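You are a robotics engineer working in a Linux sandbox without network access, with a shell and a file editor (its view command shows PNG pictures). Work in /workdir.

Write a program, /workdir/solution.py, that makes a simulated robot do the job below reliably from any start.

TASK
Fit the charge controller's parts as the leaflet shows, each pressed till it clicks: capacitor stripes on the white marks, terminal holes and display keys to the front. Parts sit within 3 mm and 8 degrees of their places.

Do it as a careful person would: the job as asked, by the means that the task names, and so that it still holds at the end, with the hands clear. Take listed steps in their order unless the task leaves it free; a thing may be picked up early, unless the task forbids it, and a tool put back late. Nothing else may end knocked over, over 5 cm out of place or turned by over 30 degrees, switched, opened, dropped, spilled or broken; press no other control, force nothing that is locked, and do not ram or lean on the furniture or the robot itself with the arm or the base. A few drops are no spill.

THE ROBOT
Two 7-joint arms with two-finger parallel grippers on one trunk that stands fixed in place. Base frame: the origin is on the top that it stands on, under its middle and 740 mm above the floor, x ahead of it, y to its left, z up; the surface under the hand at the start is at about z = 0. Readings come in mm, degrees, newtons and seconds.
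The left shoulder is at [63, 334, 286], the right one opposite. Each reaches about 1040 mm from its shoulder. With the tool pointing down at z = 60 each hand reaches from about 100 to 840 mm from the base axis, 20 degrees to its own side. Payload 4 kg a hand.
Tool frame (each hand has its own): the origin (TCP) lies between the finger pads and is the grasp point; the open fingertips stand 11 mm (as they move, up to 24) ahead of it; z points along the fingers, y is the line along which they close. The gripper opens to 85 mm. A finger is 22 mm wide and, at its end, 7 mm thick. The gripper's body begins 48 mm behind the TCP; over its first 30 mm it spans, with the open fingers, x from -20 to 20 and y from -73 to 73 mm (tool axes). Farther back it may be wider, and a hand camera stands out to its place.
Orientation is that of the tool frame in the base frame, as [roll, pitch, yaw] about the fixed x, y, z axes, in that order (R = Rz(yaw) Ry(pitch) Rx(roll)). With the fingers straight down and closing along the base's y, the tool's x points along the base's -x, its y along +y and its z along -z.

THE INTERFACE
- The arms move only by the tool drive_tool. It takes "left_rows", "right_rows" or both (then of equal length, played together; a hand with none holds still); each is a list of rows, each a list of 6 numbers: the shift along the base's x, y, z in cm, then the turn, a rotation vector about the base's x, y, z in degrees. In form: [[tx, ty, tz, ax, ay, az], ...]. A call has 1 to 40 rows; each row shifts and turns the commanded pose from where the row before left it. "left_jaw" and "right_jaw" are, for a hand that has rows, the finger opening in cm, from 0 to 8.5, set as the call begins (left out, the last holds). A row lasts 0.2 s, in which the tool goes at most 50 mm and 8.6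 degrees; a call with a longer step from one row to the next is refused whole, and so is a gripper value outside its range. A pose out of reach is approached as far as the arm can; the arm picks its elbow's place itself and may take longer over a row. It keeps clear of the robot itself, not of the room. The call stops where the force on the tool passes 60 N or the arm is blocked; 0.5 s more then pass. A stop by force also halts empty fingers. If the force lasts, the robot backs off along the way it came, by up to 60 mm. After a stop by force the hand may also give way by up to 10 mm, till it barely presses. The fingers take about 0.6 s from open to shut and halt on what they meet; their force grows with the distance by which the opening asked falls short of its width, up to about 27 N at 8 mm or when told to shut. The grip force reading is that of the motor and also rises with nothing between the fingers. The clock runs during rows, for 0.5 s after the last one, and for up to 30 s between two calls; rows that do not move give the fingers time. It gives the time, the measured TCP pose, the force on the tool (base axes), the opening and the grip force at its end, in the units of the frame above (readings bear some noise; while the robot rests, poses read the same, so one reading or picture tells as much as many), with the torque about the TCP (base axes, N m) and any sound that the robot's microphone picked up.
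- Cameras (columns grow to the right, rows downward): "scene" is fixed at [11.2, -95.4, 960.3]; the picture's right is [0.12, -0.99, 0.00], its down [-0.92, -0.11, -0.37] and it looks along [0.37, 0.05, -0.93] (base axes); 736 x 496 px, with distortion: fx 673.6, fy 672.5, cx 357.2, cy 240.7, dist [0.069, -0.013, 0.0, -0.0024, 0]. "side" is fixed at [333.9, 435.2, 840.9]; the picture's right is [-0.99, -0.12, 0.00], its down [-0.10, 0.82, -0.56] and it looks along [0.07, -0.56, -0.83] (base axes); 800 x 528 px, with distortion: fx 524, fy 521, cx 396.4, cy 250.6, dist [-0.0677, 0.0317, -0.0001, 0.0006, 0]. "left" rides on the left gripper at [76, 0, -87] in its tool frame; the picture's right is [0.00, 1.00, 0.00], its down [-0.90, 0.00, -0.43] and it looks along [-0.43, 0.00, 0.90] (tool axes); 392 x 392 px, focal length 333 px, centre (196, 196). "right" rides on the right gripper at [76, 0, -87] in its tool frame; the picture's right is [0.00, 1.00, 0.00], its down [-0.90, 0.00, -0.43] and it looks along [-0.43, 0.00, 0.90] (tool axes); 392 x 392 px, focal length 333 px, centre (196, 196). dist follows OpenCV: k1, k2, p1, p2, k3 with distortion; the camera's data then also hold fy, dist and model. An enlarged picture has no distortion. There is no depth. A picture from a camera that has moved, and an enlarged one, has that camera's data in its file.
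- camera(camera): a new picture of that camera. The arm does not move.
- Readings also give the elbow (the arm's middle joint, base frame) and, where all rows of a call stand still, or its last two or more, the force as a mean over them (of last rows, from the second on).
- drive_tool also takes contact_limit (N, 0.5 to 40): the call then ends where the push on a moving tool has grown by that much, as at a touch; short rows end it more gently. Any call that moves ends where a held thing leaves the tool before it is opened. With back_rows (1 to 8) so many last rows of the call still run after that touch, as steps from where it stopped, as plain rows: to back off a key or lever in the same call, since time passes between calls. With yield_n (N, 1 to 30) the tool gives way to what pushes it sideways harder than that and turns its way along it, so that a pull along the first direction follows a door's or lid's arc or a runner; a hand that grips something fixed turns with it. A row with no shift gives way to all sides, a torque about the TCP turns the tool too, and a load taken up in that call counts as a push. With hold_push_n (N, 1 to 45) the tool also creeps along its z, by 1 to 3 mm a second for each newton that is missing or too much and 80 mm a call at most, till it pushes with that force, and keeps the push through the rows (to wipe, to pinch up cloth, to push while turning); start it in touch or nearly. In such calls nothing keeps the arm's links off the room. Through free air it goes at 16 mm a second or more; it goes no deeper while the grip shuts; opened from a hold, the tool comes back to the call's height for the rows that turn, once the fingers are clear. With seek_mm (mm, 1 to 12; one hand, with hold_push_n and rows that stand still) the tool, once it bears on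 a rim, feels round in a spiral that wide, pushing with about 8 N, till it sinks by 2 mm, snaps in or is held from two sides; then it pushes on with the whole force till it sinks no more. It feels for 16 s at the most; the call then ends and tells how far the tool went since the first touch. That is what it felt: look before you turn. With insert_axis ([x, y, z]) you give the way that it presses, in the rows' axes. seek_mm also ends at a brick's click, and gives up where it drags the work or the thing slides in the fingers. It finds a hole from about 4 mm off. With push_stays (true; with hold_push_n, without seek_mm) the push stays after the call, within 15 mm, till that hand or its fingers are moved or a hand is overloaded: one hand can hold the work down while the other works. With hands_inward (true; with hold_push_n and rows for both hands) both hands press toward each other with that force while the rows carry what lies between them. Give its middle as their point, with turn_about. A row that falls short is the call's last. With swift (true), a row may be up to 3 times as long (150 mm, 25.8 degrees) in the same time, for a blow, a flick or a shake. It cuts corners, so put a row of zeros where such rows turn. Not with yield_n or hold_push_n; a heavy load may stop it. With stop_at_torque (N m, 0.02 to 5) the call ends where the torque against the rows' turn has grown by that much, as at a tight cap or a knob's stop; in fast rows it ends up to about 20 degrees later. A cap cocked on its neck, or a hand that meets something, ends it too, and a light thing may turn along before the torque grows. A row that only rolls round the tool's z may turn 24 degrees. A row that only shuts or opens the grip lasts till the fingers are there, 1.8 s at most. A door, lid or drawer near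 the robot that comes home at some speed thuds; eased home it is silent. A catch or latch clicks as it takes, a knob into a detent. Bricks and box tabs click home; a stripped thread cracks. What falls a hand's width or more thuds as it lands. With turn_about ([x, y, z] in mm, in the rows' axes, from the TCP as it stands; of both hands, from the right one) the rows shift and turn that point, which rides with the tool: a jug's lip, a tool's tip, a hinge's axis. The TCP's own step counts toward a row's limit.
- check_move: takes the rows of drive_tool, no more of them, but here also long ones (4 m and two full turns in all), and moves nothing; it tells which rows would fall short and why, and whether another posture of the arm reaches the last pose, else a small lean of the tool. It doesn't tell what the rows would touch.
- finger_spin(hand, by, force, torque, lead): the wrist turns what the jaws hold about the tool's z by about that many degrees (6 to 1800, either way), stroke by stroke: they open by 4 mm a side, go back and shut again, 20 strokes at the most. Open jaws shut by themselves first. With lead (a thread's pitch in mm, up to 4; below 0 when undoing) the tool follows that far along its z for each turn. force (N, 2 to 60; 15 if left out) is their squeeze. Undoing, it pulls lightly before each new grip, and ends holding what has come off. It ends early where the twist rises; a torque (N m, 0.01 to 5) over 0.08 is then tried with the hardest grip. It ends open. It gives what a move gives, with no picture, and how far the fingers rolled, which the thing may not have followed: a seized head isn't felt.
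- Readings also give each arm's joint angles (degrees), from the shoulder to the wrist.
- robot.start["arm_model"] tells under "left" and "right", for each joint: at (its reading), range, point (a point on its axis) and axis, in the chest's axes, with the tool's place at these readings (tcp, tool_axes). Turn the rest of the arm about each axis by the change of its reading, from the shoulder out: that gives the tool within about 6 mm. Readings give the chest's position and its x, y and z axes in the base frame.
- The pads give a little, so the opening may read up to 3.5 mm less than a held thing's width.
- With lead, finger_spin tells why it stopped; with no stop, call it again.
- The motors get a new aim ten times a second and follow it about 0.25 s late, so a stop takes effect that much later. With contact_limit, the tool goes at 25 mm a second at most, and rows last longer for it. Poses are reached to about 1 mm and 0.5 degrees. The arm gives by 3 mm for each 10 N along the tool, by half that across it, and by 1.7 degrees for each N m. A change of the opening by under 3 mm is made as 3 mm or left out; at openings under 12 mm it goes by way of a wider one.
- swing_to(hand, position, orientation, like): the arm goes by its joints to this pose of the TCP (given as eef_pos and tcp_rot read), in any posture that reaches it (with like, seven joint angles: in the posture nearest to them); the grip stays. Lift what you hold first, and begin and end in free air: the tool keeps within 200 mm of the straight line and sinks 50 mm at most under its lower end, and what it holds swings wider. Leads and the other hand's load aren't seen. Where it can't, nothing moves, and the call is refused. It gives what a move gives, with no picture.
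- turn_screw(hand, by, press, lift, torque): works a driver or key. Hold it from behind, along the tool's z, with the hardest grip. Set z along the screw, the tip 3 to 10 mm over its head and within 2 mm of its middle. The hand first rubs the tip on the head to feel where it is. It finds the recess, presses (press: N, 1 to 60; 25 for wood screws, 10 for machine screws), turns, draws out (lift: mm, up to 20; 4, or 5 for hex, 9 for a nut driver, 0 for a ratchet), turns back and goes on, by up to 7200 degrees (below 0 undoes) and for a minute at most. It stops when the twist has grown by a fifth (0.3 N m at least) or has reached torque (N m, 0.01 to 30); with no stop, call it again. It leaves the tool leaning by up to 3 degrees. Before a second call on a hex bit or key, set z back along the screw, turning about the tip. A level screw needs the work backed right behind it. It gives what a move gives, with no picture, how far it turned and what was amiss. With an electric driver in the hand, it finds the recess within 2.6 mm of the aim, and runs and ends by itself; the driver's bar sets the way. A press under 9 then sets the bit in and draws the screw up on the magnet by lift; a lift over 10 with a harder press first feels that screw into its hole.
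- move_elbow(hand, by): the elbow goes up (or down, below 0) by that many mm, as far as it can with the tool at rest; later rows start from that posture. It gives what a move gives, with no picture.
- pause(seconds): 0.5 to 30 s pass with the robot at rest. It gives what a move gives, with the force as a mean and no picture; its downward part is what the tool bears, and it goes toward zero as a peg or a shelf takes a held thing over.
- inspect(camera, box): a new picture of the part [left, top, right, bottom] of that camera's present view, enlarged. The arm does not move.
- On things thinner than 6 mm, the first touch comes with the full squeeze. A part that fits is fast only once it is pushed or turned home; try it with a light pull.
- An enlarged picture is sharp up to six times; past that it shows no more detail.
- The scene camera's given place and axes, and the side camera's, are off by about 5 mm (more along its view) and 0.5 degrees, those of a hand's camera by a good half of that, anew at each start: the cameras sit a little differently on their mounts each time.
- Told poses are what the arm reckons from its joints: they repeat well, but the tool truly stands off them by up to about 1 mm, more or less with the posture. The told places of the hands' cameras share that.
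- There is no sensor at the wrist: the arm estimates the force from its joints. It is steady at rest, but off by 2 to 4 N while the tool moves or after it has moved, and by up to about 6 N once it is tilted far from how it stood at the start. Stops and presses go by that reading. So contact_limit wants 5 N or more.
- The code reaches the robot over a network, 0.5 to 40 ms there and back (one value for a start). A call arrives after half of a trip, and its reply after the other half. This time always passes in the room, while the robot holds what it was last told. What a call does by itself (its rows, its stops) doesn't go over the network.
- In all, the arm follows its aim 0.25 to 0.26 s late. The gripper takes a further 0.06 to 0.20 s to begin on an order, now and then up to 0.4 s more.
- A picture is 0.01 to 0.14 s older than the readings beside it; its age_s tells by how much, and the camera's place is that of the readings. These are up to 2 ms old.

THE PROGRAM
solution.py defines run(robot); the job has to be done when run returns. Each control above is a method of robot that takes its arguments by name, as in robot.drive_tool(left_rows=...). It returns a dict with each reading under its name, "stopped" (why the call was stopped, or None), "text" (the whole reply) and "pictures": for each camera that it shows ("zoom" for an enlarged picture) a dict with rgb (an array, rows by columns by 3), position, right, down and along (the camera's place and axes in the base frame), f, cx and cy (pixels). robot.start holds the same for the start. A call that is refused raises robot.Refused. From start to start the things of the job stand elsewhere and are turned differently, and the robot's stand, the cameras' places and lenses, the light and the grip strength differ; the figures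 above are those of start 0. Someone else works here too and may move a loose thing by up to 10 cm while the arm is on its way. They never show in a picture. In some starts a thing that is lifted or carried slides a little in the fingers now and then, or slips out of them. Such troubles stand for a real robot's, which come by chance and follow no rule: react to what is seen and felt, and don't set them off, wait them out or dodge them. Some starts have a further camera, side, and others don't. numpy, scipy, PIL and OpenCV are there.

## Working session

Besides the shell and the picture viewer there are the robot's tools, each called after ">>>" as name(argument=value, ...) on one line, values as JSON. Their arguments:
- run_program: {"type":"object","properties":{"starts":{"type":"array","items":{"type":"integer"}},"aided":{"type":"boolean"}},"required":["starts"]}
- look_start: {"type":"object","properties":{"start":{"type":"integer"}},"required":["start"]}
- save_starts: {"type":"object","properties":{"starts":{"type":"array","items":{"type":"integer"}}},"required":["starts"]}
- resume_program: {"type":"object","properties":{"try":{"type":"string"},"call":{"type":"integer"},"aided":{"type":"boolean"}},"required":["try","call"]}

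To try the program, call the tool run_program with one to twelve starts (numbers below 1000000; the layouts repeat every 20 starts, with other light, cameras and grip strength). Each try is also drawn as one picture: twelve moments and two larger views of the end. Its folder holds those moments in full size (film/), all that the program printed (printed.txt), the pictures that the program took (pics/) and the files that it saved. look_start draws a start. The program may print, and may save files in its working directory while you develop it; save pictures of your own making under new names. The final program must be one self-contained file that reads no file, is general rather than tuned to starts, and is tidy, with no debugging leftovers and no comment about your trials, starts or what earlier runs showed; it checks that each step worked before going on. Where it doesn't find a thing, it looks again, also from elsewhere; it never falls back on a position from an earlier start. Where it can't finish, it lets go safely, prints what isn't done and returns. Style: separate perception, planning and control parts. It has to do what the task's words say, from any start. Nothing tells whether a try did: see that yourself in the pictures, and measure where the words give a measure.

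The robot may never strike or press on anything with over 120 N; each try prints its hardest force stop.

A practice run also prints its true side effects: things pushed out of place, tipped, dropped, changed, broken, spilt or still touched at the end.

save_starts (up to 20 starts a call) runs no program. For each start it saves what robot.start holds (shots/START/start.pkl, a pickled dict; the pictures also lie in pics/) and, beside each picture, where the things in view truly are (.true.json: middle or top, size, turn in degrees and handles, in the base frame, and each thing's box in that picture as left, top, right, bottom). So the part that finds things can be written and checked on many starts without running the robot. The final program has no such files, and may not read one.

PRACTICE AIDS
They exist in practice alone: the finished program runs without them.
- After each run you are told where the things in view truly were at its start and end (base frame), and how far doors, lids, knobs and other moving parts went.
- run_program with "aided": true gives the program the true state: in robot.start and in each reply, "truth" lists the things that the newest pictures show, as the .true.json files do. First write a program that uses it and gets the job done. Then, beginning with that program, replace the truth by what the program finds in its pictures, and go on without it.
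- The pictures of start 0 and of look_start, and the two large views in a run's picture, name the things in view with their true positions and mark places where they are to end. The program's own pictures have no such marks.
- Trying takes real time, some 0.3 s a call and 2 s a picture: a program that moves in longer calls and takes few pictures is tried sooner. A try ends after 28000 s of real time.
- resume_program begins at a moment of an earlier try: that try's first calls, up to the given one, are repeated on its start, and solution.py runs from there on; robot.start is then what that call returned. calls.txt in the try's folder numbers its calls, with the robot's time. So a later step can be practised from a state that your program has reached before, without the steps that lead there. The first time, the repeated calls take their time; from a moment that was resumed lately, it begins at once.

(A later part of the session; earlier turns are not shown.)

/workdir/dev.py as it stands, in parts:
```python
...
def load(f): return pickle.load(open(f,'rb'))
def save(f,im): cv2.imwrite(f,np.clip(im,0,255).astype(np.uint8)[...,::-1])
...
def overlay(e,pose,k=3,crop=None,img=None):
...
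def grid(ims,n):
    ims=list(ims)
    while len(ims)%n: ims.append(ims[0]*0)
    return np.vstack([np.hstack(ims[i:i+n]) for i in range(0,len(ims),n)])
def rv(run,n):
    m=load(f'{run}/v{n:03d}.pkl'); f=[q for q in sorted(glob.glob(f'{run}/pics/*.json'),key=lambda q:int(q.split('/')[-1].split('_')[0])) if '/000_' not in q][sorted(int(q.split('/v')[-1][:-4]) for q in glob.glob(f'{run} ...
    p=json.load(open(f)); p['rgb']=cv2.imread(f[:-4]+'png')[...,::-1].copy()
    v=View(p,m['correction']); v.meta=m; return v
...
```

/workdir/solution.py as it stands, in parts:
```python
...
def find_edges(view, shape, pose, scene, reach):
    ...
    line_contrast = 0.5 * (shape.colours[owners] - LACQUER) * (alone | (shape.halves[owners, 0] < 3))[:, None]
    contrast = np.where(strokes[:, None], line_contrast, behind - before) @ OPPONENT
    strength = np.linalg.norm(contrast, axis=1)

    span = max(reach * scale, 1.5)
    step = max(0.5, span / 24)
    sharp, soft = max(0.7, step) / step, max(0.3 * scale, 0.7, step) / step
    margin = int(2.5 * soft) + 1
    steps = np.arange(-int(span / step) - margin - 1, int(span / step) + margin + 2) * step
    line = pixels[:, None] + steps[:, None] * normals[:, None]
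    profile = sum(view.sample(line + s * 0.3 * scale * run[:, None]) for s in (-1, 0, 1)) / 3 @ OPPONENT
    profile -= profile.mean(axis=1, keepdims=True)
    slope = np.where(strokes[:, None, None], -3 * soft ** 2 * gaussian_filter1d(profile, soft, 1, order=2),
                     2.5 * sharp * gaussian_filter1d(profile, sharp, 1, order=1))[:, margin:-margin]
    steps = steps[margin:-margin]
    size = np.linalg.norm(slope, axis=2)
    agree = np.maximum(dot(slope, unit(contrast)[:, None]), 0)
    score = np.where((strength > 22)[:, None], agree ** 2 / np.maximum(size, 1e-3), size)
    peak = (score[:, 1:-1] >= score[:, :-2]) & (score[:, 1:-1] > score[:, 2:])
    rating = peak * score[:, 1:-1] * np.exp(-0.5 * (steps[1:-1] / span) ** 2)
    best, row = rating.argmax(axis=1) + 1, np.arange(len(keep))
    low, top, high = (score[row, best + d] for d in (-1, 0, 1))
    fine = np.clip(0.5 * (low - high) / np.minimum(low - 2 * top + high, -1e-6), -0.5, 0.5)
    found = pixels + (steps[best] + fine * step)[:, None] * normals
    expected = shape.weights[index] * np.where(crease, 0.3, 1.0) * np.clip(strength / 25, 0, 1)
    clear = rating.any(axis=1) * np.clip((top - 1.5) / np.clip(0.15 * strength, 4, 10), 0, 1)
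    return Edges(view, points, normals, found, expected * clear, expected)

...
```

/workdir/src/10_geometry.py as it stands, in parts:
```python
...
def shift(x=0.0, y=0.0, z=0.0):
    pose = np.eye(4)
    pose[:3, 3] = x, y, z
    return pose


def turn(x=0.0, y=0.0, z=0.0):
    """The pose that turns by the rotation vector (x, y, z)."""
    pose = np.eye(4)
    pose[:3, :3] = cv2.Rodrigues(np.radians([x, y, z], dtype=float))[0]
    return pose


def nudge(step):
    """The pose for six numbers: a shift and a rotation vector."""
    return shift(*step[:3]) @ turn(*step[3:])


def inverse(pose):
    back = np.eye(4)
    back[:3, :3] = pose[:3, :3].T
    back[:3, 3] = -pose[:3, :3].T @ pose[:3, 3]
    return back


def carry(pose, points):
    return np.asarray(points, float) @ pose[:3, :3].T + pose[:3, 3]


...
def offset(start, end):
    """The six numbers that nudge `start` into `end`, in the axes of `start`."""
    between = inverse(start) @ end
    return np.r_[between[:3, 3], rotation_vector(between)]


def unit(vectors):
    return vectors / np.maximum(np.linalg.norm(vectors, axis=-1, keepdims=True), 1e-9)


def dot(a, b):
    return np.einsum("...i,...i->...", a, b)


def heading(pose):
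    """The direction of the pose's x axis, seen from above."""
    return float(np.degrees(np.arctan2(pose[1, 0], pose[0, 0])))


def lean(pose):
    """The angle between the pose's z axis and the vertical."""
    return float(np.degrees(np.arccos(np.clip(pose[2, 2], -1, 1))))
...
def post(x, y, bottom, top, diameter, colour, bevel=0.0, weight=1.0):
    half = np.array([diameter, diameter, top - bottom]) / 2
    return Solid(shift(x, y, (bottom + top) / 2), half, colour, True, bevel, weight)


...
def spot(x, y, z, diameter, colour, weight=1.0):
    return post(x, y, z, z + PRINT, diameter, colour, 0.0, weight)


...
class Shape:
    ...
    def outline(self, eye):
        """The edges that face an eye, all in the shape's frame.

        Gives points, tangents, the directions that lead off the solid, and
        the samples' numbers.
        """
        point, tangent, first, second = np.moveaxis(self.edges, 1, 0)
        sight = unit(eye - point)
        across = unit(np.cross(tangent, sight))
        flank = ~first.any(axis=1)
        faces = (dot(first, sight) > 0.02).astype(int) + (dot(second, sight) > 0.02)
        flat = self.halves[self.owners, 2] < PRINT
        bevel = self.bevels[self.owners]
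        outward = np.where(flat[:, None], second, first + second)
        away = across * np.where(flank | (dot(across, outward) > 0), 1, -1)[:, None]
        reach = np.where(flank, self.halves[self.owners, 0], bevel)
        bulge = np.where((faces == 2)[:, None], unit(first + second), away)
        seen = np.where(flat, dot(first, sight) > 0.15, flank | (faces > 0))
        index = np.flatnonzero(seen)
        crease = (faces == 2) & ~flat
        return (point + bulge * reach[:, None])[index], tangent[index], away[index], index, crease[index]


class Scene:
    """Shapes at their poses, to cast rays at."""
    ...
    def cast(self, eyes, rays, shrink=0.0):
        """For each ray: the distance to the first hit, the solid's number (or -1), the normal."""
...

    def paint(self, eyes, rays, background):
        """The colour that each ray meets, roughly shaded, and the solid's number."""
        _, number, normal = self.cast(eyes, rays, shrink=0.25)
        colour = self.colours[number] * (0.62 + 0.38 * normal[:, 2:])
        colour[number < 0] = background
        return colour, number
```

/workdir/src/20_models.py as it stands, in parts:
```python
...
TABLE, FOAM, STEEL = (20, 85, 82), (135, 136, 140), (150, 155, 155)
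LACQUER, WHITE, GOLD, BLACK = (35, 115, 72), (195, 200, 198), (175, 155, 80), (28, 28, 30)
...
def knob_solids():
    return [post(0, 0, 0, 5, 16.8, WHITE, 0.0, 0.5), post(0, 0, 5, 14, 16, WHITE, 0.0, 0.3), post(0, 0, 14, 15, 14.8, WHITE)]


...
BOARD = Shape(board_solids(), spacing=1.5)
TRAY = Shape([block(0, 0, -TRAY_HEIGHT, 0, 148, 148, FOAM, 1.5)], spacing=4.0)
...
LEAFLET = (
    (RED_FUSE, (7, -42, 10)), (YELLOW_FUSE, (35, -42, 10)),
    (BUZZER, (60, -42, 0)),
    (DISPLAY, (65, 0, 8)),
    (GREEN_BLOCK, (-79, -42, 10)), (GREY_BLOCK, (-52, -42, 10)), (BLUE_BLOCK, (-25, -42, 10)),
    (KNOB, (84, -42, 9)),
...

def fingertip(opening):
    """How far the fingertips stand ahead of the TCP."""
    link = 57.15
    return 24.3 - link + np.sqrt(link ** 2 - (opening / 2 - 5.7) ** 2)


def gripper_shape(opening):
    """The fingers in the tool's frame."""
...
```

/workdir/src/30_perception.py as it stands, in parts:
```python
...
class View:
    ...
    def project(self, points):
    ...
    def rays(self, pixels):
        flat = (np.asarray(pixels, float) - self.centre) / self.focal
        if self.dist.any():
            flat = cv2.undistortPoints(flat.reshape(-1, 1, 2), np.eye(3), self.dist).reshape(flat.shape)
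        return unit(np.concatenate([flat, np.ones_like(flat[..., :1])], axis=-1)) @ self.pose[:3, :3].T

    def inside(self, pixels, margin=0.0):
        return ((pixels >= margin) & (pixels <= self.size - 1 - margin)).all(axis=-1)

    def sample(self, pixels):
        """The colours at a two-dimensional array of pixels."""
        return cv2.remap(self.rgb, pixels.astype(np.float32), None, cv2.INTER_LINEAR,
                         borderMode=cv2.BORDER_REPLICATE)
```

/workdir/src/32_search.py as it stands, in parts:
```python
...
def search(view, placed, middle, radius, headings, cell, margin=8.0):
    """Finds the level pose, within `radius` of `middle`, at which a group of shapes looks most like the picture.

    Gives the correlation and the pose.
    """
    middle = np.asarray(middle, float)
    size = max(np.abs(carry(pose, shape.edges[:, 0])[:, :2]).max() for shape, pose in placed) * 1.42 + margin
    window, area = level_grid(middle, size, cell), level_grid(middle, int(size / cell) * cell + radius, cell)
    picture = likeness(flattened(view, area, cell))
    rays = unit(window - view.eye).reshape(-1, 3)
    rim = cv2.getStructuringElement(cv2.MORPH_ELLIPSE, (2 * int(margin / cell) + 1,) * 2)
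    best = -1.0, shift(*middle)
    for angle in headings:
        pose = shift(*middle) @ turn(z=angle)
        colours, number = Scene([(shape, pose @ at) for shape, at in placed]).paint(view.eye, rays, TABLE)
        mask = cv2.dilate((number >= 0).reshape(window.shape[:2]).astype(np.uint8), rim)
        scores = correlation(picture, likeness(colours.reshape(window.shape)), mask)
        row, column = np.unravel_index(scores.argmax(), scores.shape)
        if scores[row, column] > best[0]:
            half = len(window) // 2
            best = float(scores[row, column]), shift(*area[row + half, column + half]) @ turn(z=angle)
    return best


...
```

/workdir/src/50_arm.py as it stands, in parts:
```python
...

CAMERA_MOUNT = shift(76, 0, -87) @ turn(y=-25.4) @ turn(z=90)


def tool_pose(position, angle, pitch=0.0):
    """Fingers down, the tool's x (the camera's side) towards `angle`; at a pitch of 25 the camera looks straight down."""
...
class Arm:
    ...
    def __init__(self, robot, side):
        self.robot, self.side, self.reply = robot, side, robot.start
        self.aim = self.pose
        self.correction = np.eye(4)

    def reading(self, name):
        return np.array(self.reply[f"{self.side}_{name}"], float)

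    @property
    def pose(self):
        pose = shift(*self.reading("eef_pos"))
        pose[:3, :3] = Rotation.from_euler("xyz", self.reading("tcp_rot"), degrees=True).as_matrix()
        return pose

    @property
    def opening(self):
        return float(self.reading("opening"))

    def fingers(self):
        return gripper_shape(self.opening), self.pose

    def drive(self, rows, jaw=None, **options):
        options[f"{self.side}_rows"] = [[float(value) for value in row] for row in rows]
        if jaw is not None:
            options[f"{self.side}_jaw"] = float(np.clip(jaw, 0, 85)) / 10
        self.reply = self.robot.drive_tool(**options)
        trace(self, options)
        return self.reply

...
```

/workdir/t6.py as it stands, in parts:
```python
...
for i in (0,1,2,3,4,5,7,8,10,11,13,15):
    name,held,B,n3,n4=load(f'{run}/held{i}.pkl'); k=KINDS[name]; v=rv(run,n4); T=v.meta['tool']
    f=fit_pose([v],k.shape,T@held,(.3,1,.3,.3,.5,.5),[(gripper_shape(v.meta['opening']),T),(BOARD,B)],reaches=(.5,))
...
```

```bash
cd /workdir && ls shots/0 shots/0/pics && python - <<'E'
exec(open('dev.py').read())
for s in (0,1,2):
    t=json.load(open(glob.glob(f'shots/{s}/pics/*scene*.true.json')[0]))
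    if s==0: print(json.dumps(t)[:1500])
E
grep -E "CAL|TRAY" runs/008_start0/printed.txt; tail -c 3500 runs/008_start0/printed.txt
```

```text
shots/0:
pics
start.pkl

shots/0/pics:
000_left.json
000_left.png
000_left.true.json
000_right.json
000_right.png
000_right.true.json
000_scene.json
000_scene.png
000_scene.true.json
000_side.json
000_side.png
000_side.true.json
{"time_s": 0.0, "things": [{"name": "red fuse", "centre": [362.0, -282.0, 15.0], "size": [19.0, 5.0, 19.0], "yaw": -90.0, "tilt": 0, "foot_top_z": [6.0, 25.0], "box": [504, 269, 518, 276]}, {"name": "yellow fuse", "centre": [326.0, 175.0, 15.0], "size": [19.0, 5.0, 19.0], "yaw": -81.0, "tilt": 0, "foot_top_z": [6.0, 25.0], "box": [194, 259, 209, 265]}, {"name": "buzzer", "centre": [362.0, -232.0, 15.0], "size": [14.0, 14.0, 14.0], "yaw": -90.0, "tilt": 0, "foot_top_z": [8.0, 22.0], "box": [472, 264, 482, 274]}, {"name": "display module", "centre": [418.0, -331.0, 14.0], "size": [44.0, 28.0, 15.0], "yaw": -90.0, "tilt": 0, "foot_top_z": [6.0, 21.0], "box": [529, 232, 559, 253]}, {"name": "green terminal block", "centre": [333.0, 126.0, 15.0], "size": [20.0, 13.0, 22.0], "yaw": 99.0, "tilt": 0, "foot_top_z": [5.0, 26.0], "box": [228, 255, 242, 267]}, {"name": "grey terminal block", "centre": [380.0, 184.0, 15.0], "size": [20.0, 13.0, 22.0], "yaw": -81.0, "tilt": 0, "foot_top_z": [5.0, 26.0], "box": [195, 223, 211, 234]}, {"name": "blue terminal block", "centre": [318.0, 225.0, 15.0], "size": [20.0, 13.0, 22.0], "yaw": -81.0, "tilt": 0, "foot_top_z": [5.0, 26.0], "box": [159, 257, 175, 269]}, {"name": "menu knob", "centre": [363.0, -332.0, 20.0], "size": [17.0, 17.0, 15.0], "yaw": -90.0, "tilt": 0, "foot_top_z": [12.0, 27.0], "box": [538, 269, 552, 283]}, {"name": "relay", "centre": [372.0, 233.0, 21.0], "size":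 [29.0, 13.0, 26.0], "yaw": -81.0, "tilt": 0, "foot_top_z": [8.0, 34
CAL left [-0.65 -2.83  1.37 -0.09 -0.08 -0.16] [335.61 -58.48  29.75] -89.90928554009605 0.8917590648293232 [-1.55 -0.99  0.36 -0.18 -0.09 -0.  ]
TRAY 0.7555944919586182 0.46034926993211817 [378.46 183.43  11.6 ] -81.2800374629827
CAL right [ 0.93  0.7  -5.15 -0.12 -0.11 -0.1 ] [335.97 -57.6   29.15] -89.69515398769958 0.9171328791727092 [-0.59 -1.19  1.82 -0.19 -0.02  0.05]
TRAY 0.7528968453407288 0.5098015146141969 [ 416.61 -280.46   11.1 ] -89.36886311082654
l changed by as much as was asked; the commanded pose now lies on the row's line, as far along as the tool got {'stopped in row 5 (left hand)': "the force on the tool changed by as much as was asked; the commanded pose now lies on the row's line, as far along as the tool got"}
touch [ 0.16  0.19  1.29 -0.08 -0.55  0.15]
   #284 396.5 l [377.3, -12.3, 65.0] [-179.8, -0.2, -89.9] F[0.4, 0.3, 8.4] op 18.1/26.9 {'hold_push_n': 10}  
push 10 [ 0.28  0.51  1.09  0.12 -0.75  0.15]
   #285 398.0 l [376.9, -12.3, 63.7] [-179.8, -0.1, -90.0] F[-1.9, 3.3, 19.3] op 18.1/26.7 {'hold_push_n': 20}  {'heard': 'snap'}
push 20 [ 0.22  0.11 -0.21  0.12 -0.65  0.05]
   #286 399.6 l [377.1, -13.7, 54.7] [-179.8, -0.2, -90.0] F[-4.1, 2.4, 24.8] op 18.1/26.8 {'hold_push_n': 30}  
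push 30 [ 1.68  0.32 -9.21  0.12 -0.75  0.05]
   #287 401.3 l [377.1, -13.7, 54.6] [-179.8, -0.3, -90.1] F[0.8, -0.5, 1.2] op 23.7/0.0 {'left_jaw': 2.4}  
   #288 402.8 l [376.3, -11.9, 102.2] [-179.9, 0.2, -90.1] F[0.2, -0.2, -1.8] op 23.7/0.1   
seated [ 0.02 -0.12  0.1  -0.03 -0.06  0.03] 0.5635256408925432
===== capacitor right
   #290 405.8 l [300.1, 320.0, 220.8] [180.0, -0.1, -90.2] F[1.6, -0.3, -0.1] op 23.7/0.1   
   #291 407.9 r [470.9, -229.8, 114.4] [180.0, 0.2, -89.2] F[-1.1, 0.4, 0.7] op 32.1/0.1 {'right_jaw': 3.2}  
above [ 0.07 -0.26 -0.09  0.   -0.   -0.04] 0.9268160576274724 145.24
   #293 409.7 r [470.4, -229.2, 44.3] [180.0, 0.2, -89.2] F[-0.7, -0.2, 1.8] op 32.1/0.0   
at [ 0.03  0.04  0.44  0.    0.   -0.06] 0.8459928034183022 291.08000000000004
   #295 411.3 r [470.8, -229.2, 44.5] [-179.9, 0.2, -89.2] F[0.9, 0.4, 1.8] op 18.1/27.0 {'right_jaw': 0.0}  
held [ 0.88 -0.03  1.15 -0.1  -0.21 -0.27]
   #296 412.6 r [470.6, -229.6, 57.3] [180.0, 0.2, -89.2] F[-1.2, 0.1, -0.1] op 18.1/27.0   
   #297 415.5 r [376.1, -42.5, 71.6] [180.0, 0.2, -89.2] F[-0.8, -0.2, 2.0] op 18.1/27.2   
board [ 0.06  0.3  -0.14  0.01 -0.   -0.  ] 0.9668371949514076 226.31297560443022
hand [-0.28 -0.68 -0.15 -0.25 -0.41  0.  ] 0.5431439964971845 112.54
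   #300 416.8 r [376.8, -41.3, 67.5] [180.0, 0.2, -89.2] F[-1.1, 0.8, 0.5] op 18.1/25.8   
over [-0.66 -0.09  5.31 -0.32 -0.4   0.23]
   #301 418.1 r [377.0, -41.8, 63.8] [180.0, 0.2, -89.2] F[-0.4, -0.1, 2.2] op 18.1/26.4 {'contact_limit': 6} stopped in row 4 (right hand): the force on the tool changed by as much as was asked; the commanded pose now lies on the row's line, as far along as the tool got {'stopped in row 4 (right hand)': "the force on the tool changed by as much as was asked; the commanded pose now lies on the row's line, as far along as the tool got"}
touch [-0.16  0.11  1.61 -0.32 -0.4   0.23]
   #302 419.6 r [377.1, -41.8, 63.6] [180.0, 0.2, -89.2] F[-1.8, -1.1, 8.8] op 18.1/27.2 {'hold_push_n': 10}  
push 10 [-0.15  0.21  1.41 -0.32 -0.4   0.23]
   #303 421.1 r [376.8, -42.1, 62.4] [180.0, 0.2, -89.3] F[-4.6, -5.5, 20.4] op 18.1/27.2 {'hold_push_n': 20}  {'heard': 'snap'}
push 20 [ 0.14 -0.09  0.21 -0.32 -0.4   0.13]
   #304 422.6 r [376.8, -40.3, 54.4] [180.0, 0.4, -89.1] F[-6.3, -2.3, 24.7] op 18.1/27.1 {'hold_push_n': 30}  
push 30 [-1.77 -0.08 -7.79 -0.32 -0.2   0.33]
   #305 424.4 r [376.7, -40.3, 54.4] [180.0, 0.4, -89.0] F[-1.2, 0.8, 2.2] op 23.7/0.1 {'right_jaw': 2.4}  
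   #306 426.1 r [376.8, -41.3, 104.4] [-180.0, -0.1, -89.5] F[-0.4, 0.9, 1.2] op 23.7/0.0   
seated [-0.01  0.01 -0.17  0.01 -0.2   0.03] 0.6247170444206193
   #308 428.9 r [300.3, -350.2, 219.7] [179.9, 0.2, -90.0] F[-1.9, 0.2, 0.6] op 23.7/0.0   
```

```bash
cd /workdir && cat > t7.py <<'E'
exec(open('dev.py').read())
run='runs/008_start0'; ims=[]
ns=sorted(int(q.split('/v')[-1][:-4]) for q in glob.glob(f'{run}/v*.pkl'))[12:]
R=[]
for n in ns:
    v=rv(run,n); R.append(offset(v.meta['tool']@CAMERA_MOUNT,v.told)[3:])
print(np.mean(R,0),np.std(R,0))
for i in (5,7,9,13):
  for j in (0,1,3,4):
    v=rv(run,ns[5*i+j]); ims.append(np.clip(v.rgb*1.2,0,255))
save('pics/a.png',grid(ims,4))
E
python t7.py
```

```text
[-0.05  0.05  0.01] [0.05 0.04 0.03]
```

View /workdir/pics/a.png

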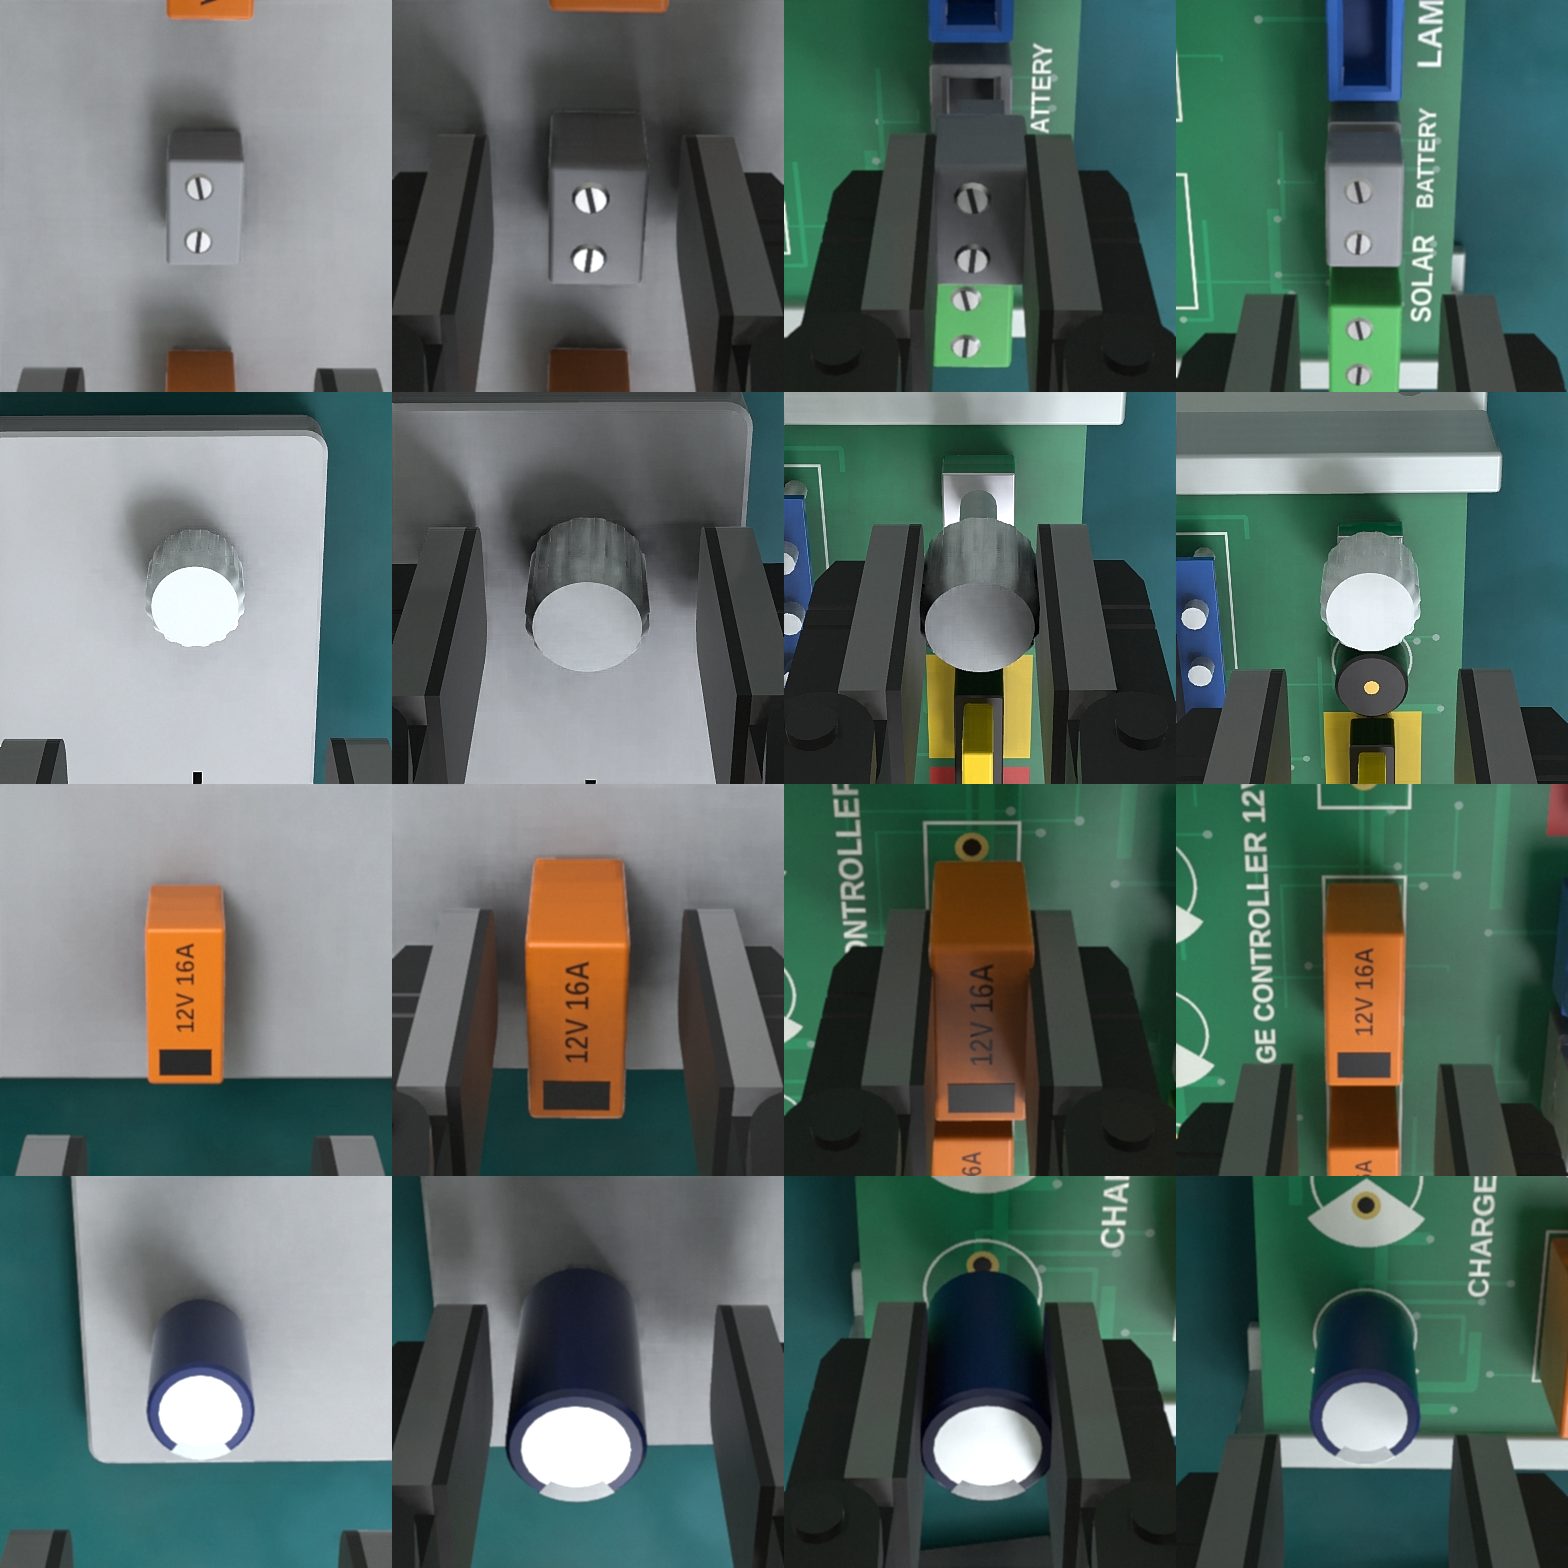

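```bash
cd /workdir && python - <<'E'
s=open('src/30_perception.py').read()
s=s.replace('''    @property
    def eye(self):
        return self.pose[:3, 3]
''','''    @property
    def eye(self):
        return self.pose[:3, 3]

    @property
    def tool(self):
        """For a hand's camera: the tool's pose as the picture was taken."""
        return self.told @ inverse(CAMERA_MOUNT)

    def scale(self, pose):
        """Pixels to the mm at a pose."""
        return self.focal[0] / np.linalg.norm(pose[:3, 3] - self.eye)
''')
open('src/30_perception.py','w').write(s)
s=open('src/50_arm.py').read()
s=s.replace('''CAMERA_MOUNT = shift(76, 0, -87) @ turn(y=-25.4) @ turn(z=90)


''','')
open('src/50_arm.py','w').write(s)
s=open('src/20_models.py').read()
s=s.replace('''def fingertip(opening):''','''CAMERA_MOUNT = shift(76, 0, -87) @ turn(y=-25.45) @ turn(z=90)


def fingertip(opening):''')
s=s.replace('''    return [post(0, 0, 0, 5, 16.8, WHITE, 0.0, 0.5), post(0, 0, 5, 14, 16, WHITE, 0.0, 0.3), post(0, 0, 14, 15, 14.8, WHITE)]''',
'''    return [post(0, 0, 0, 15, 16.6, STEEL, 1.2, 0.5), spot(0, 0, 15, 14.8, STEEL)]''')
open('src/20_models.py','w').write(s)
E
cat > src/31_edges.py <<'E'

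OPPONENT = np.array([[0.29, 0.29, 0.29], [0.71, -0.71, 0.0], [0.41, 0.41, -0.82]]).T


class Outline:
    """The edges of a shape that a picture should show, with the change of colour across each."""

    def __init__(self, view, shape, pose, scene):
        points, tangents, index, crease = shape.outline(carry(inverse(pose), view.eye))
        world = carry(pose, points)
        keep = np.flatnonzero(view.inside(view.project(world), 4))
        depth = np.linalg.norm(world[keep] - view.eye, axis=1)
        keep = keep[scene.cast(view.eye, unit(world[keep] - view.eye), shrink=0.5)[0] > depth - 0.5]
        self.view, self.scale = view, view.scale(pose)
        self.points, self.pixels = points[keep], view.project(world[keep])
        self.runs = unit(view.project(carry(pose, self.points + 0.1 * tangents[keep])) - self.pixels)
        self.normals = self.runs[:, ::-1] * (1, -1)

        gap = max(0.3 * self.scale, 0.6)
        sides = np.concatenate([self.pixels - gap * self.normals, self.pixels + gap * self.normals])
        before, behind = np.split(scene.paint(view.eye, view.rays(sides))[0], 2)
        owners = shape.owners[index[keep]]
        own = shape.colours[owners]
        self.strokes = shape.strokes[owners]
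        alone = np.minimum(length(before - own), length(behind - own)) > 40
        line = 0.5 * (own - LACQUER) * (alone | (shape.halves[owners, 0] < 3))[:, None]
        contrast = np.where(self.strokes[:, None], line, behind - before) @ OPPONENT
        strength = length(contrast)
        self.sense = unit(contrast) * (length(contrast * (0.4, 1, 1)) > 22)[:, None]
        self.faint = np.clip(0.15 * strength, 4, 10)
        notable = np.clip(strength / 25, np.where(self.strokes, 0, 0.4), 1)
        self.expected = shape.weights[index[keep]] * np.where(crease[keep], 0.3, 1.0) * notable

    def response(self, slopes):
        """How strongly the slopes of colour (points, trials, channels) speak for each edge."""
        size = length(slopes)
        agree = np.maximum(dot(slopes, self.sense[:, None]), 0)
        return np.where(self.sense.any(axis=1)[:, None], agree ** 2 / np.maximum(size, 1e-3), size)

    def trace(self, reach):
        """Finds each edge in the picture, within `reach` mm of where it should be."""
        self.found, self.weights = self.pixels, self.expected
        if not len(self.points):
            return self
        span = max(reach * self.scale, 1.5)
        step = max(0.5, span / 24)
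        sharp, soft = max(0.7, step) / step, max(0.3 * self.scale, 0.7, step) / step
        margin = int(2.5 * soft) + 1
        steps = np.arange(-int(span / step) - margin - 1, int(span / step) + margin + 2) * step
        line = self.pixels[:, None] + steps[:, None] * self.normals[:, None]
        profile = sum(self.view.sample(line + s * 0.3 * self.scale * self.runs[:, None]) for s in (-1, 0, 1))
        profile = (profile - profile.mean(axis=1, keepdims=True)) / 3 @ OPPONENT
        slopes = np.where(self.strokes[:, None, None], -3 * soft ** 2 * gaussian_filter1d(profile, soft, 1, order=2),
                          2.5 * sharp * gaussian_filter1d(profile, sharp, 1, order=1))
        score, steps = self.response(slopes[:, margin:-margin]), steps[margin:-margin]
        peak = (score[:, 1:-1] >= score[:, :-2]) & (score[:, 1:-1] > score[:, 2:])
        rating = peak * score[:, 1:-1] * np.exp(-0.5 * (steps[1:-1] / span) ** 2)
        best, row = rating.argmax(axis=1) + 1, np.arange(len(score))
        low, top, high = (score[row, best + d] for d in (-1, 0, 1))
        fine = np.clip(0.5 * (low - high) / np.minimum(low - 2 * top + high, -1e-6), -0.5, 0.5)
        self.found = self.pixels + (steps[best] + fine * step)[:, None] * self.normals
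        self.weights = self.expected * rating.any(axis=1) * np.clip((top - 1.5) / self.faint, 0, 1)
        return self

    def misses(self, pose):
        """How far, in pixels, each point lies off its traced edge with the shape at that pose."""
        return dot(self.view.project(carry(pose, self.points)) - self.found, self.normals)

    def rate(self, poses, blur):
        """For each of many poses near its own: the weight of the outline that falls on fitting edges."""
        if not len(self.points):
            return np.zeros(len(poses))
        sigma = max(blur * self.scale, 0.7)
        smooth = cv2.GaussianBlur((self.view.rgb @ OPPONENT).astype(np.float32), (0, 0), sigma)
        world = np.einsum("kij,nj->nki", poses[:, :3, :3], self.points) + poses[:, :3, 3]
        pixels = self.view.project(world).astype(np.float32)
        right, down = (cv2.remap(cv2.Sobel(smooth, -1, *order, scale=2.5 * sigma / 8), pixels, None, cv2.INTER_LINEAR)
                       for order in ((1, 0), (0, 1)))
        across, along = (right * way[:, :1, None] + down * way[:, 1:, None] for way in (self.normals, self.runs))
        response = np.maximum(self.response(across) - length(along), 0)
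        return self.expected @ (response / (response + self.faint[:, None]))


def trials(*ranges):
    """Poses for all combinations of the values given for three shifts and three turns."""
    steps = np.array(np.meshgrid(*ranges), float).reshape(6, -1).T
    poses = np.tile(np.eye(4), (len(steps), 1, 1))
    poses[:, :3, :3], poses[:, :3, 3] = Rotation.from_rotvec(steps[:, 3:], degrees=True).as_matrix(), steps[:, :3]
    return poses


def span(reach, step):
    return np.arange(-round(reach / step), round(reach / step) + 1) * step


def best_trial(views, shape, pose, poses, others, blur=0.4):
    """Of many poses near `pose`, the one at which the shape's outline best falls on the pictures' edges."""
    scene = Scene([(shape, pose), *others])
    return poses[sum(Outline(view, shape, pose, scene).rate(poses, blur) for view in views).argmax()]


@dataclass
class Fit:
    """A fitted pose; how much of the expected outline bears it out, and how much was in view."""
    pose: np.ndarray
    support: float
    extent: float
    outlines: list


def fit_pose(views, shape, guess, spread, others=(), reaches=(1.0, 0.5), prior=None):
    """Moves a shape from `guess` till its edges lie on those of the pictures.

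    `spread` is how far it may be from `prior` in its own axes (three shifts,
    three turns); `others` are the shapes round it, with their poses.
    """
    pose, prior = guess, guess if prior is None else prior
    stiffness = np.diag(1 / np.maximum(spread, 1e-3) ** 2)
    for reach in reaches:
        scene = Scene([(shape, pose), *others])
        outlines = [Outline(view, shape, pose, scene).trace(reach) for view in views]
        for cut in (1.2, 0.8, 0.6):
            matrix, pull = stiffness.copy(), stiffness @ offset(pose, prior)
            for outline in outlines:
                miss = outline.misses(pose)
                slopes = np.stack([outline.misses(pose @ nudge(0.01 * e)) - miss for e in np.eye(6)], 1) / 0.01
                trust = np.maximum(1 - (miss / max(cut * reach * outline.scale, 1.2)) ** 2, 0) ** 2
                weight = outline.weights * trust / max(1.0, 0.25 * outline.scale) ** 2
                matrix += slopes.T @ (weight[:, None] * slopes)
                pull -= slopes.T @ (weight * miss)
            pose = pose @ nudge(np.linalg.solve(matrix, pull))
    extent = sum(outline.expected.sum() for outline in outlines)
    borne = sum(outline.weights[np.abs(outline.misses(pose)) < max(0.35 * outline.scale, 0.8)].sum()
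                for outline in outlines)
    return Fit(pose, borne / max(extent, 1e-6), extent, outlines)

E
python - <<'E'
s=open('/workdir/src/10_geometry.py').read()
s=s.replace('''def unit(vectors):
    return vectors / np.maximum(np.linalg.norm(vectors, axis=-1, keepdims=True), 1e-9)


def dot(a, b):
    return np.einsum("...i,...i->...", a, b)
''','''def dot(a, b):
    return np.einsum("...i,...i->...", a, b)


def length(vectors):
    return np.sqrt(dot(vectors, vectors))


def unit(vectors):
    return vectors / np.maximum(length(vectors), 1e-9)[..., None]
''')
s=s.replace('''        Gives points, tangents, the directions that lead off the solid, and
        the samples' numbers.''','''        Gives points, tangents, the samples' numbers, and which of them lie
        between two faces in view.''')
s=s.replace("tangent[index], away[index], index","tangent[index], index")
s=s.replace('''    def paint(self, eyes, rays, background):''','''    def paint(self, eyes, rays):''')
s=s.replace("colour[number < 0] = background","colour[number < 0] = TABLE")
open('/workdir/src/10_geometry.py','w').write(s)
s=open('/workdir/src/32_search.py').read()
s=s.replace("paint(view.eye, rays, TABLE)","paint(view.eye, rays)")
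open('/workdir/src/32_search.py','w').write(s)
s=open('/workdir/src/31_edges.py').read()
s=s.replace("span = max(reach * self.scale, 1.5)\n        step = max(0.5, span / 24)","width = max(reach * self.scale, 1.5)\n        step = max(0.5, width / 24)").replace("int(span / step)","int(width / step)").replace("steps[1:-1] / span","steps[1:-1] / width")
open('/workdir/src/31_edges.py','w').write(s)
E
cat > t7.py <<'E'
exec(open('dev.py').read())
import time
run='runs/008_start0'; ims=[]
ns=sorted(int(q.split('/v')[-1][:-4]) for q in glob.glob(f'{run}/v*.pkl'))[12:]
for i,(k,seat) in enumerate(LEAFLET):
    v1,v2,v3,v4,v5=[rv(run,n) for n in ns[5*i:5*i+5]]
    G=shift(z=k.tips+fingertip(k.width))@turn(z=90*k.lengthwise)@turn(x=180)
    P=v2.tool@inverse(G); P=shift(*P[:2,3],11.4)@turn(z=heading(P))
    fing=lambda v:(gripper_shape(v.meta['opening']),v.tool)
    tray=(TRAY,P)
    t=time.time()
    g=best_trial([v1],k.shape,P,P@trials(span(8,.8),span(8,.8),0,0,0,span(4,4)),[tray,fing(v1)])
    f1=fit_pose([v1],k.shape,g,(3,3,.3,.01,.01,2),[tray,fing(v1)])
    f2=fit_pose([v1,v2],k.shape,f1.pose,(3,3,1,.01,.01,2),[tray,fing(v2)])
    held=inverse(v2.tool)@f2.pose; d=offset(inverse(G),held); d[[0 if k.lengthwise else 1,3,4,5]]=0; held=inverse(G)@nudge(d)
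    _,_,B,_,_=load(f'{run}/held{i}.pkl')
    H=v4.tool@held
    f4=fit_pose([v4],k.shape,H,(.5,.5,.3,.3,.5,.5),[fing(v4),(BOARD,B)])
    f5=fit_pose([v5],k.shape,B@shift(*seat),(.5,.5,3,.3,.3,1),[fing(v5),(BOARD,B)],reaches=(2,1,.5))
    print(f'{k.name[:12]:12} {f1.support:.2f} {f2.support:.2f}',offset(P,f2.pose)[[0,1,2,5]],f'hand {f4.support:.2f}',offset(H,f4.pose),f'seat {f5.support:.2f}',offset(B@shift(*seat),f5.pose)[:3],round(time.time()-t,2))
    if i in (5,7,9,13): ims+=[overlay(f1.outlines[0],f1.pose,1),overlay(f2.outlines[1],f2.pose,1),overlay(f4.outlines[0],f4.pose,1),overlay(f5.outlines[0],f5.pose,1)]
save('pics/a.png',grid(ims,4))
E
python t7.py
```

```text
red fuse     1.00 0.96 [-1.03  0.18 -1.02  0.07] hand 0.68 [-0.19  0.38 -0.07  0.01 -0.04  0.25] seat 1.00 [ 0.5  -0.06  0.08] 0.11
yellow fuse  0.99 0.96 [ 0.31  2.61  0.33 -0.03] hand 0.73 [-0.65 -0.03  0.05  0.06 -0.09  0.03] seat 0.98 [ 0.75  0.37 -0.5 ] 0.1
buzzer       0.93 0.92 [ 0.77  1.17 -0.24 -4.11] hand 0.85 [-0.33 -0.14 -0.05  0.05 -0.14  0.02] seat 0.69 [0.04 0.03 0.17] 0.11
display modu 0.89 0.88 [0.89 0.59 0.03 0.02] hand 0.89 [-0.07 -0.55 -0.35  0.45 -0.19  0.21] seat 0.90 [-0.32 -0.13  0.3 ] 0.43
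green termin 0.92 0.86 [-0.13 -1.62  0.06 -0.05] hand 0.36 [-0.18  0.19  0.01  0.1  -0.01  0.3 ] seat 0.72 [-0.17  0.06  0.7 ] 0.13
grey termina 0.70 0.80 [ 0.78 -1.48  0.46 -0.78] hand 0.67 [-0.28 -0.47  0.19  0.02  0.02  0.32] seat 0.79 [0.69 0.06 1.38] 0.13
blue termina 0.94 0.94 [0.23 1.81 0.01 0.06] hand 0.47 [-0.69 -0.36  0.18  0.01 -0.24  0.15] seat 0.81 [-0.12 -0.05  0.64] 0.12
menu knob    0.80 0.83 [ 0.7   0.63  0.29 -4.33] hand 0.77 [-0.08  0.08 -0.15  0.03 -0.57 -0.01] seat 0.84 [ 0.36 -0.08  1.91] 0.16
relay        0.89 0.89 [-0.41  2.04  0.18 -0.56] hand 0.73 [ 0.02 -0.06  0.13  0.04  0.24 -0.  ] seat 0.95 [-0.01 -0.06 -0.11] 0.13
relay        0.90 0.92 [-0.89  1.51 -0.27 -0.29] hand 0.85 [ 0.07 -0.09  0.17  0.06  0.35  0.57] seat 0.84 [0.72 0.08 0.77] 0.13
ring choke   0.97 0.95 [ 0.69  0.95 -0.5  -0.09] hand 0.87 [-0.25  0.11 -0.03 -0.02  0.01  0.03] seat 0.86 [ 0.65 -0.23  0.48] 0.29
heat sink    0.86 0.84 [ 0.66  1.27 -0.73  0.23] hand 0.77 [-0.02  0.04  0.63  0.46 -0.29  0.68] seat 0.84 [0.07 0.08 0.13] 0.22
heat sink    0.85 0.84 [1.46 0.68 0.17 0.05] hand 0.60 [ 0.15  0.07 -0.15 -0.09  0.32 -0.09] seat 0.81 [0.16 0.15 0.69] 0.24
capacitor    0.88 0.82 [-0.32  3.35  0.67 -5.07] hand 0.44 [-0.21 -0.04 -0.05  0.4   0.04 -0.01] seat 0.66 [-0.2   0.06 -0.2 ] 0.16
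capacitor    0.78 0.80 [-0.55 -1.34  0.09  5.9 ] hand 0.40 [ 0.18 -0.02  0.04 -0.2  -0.42  0.  ] seat 0.56 [ 0.04 -0.12  0.16] 0.16
capacitor    0.91 0.85 [ 1.51  1.11  0.15 -1.65] hand 0.50 [-0.18 -0.06 -0.14 -0.35 -0.41  0.04] seat 0.63 [ 0.03 -0.   -0.11] 0.16
```

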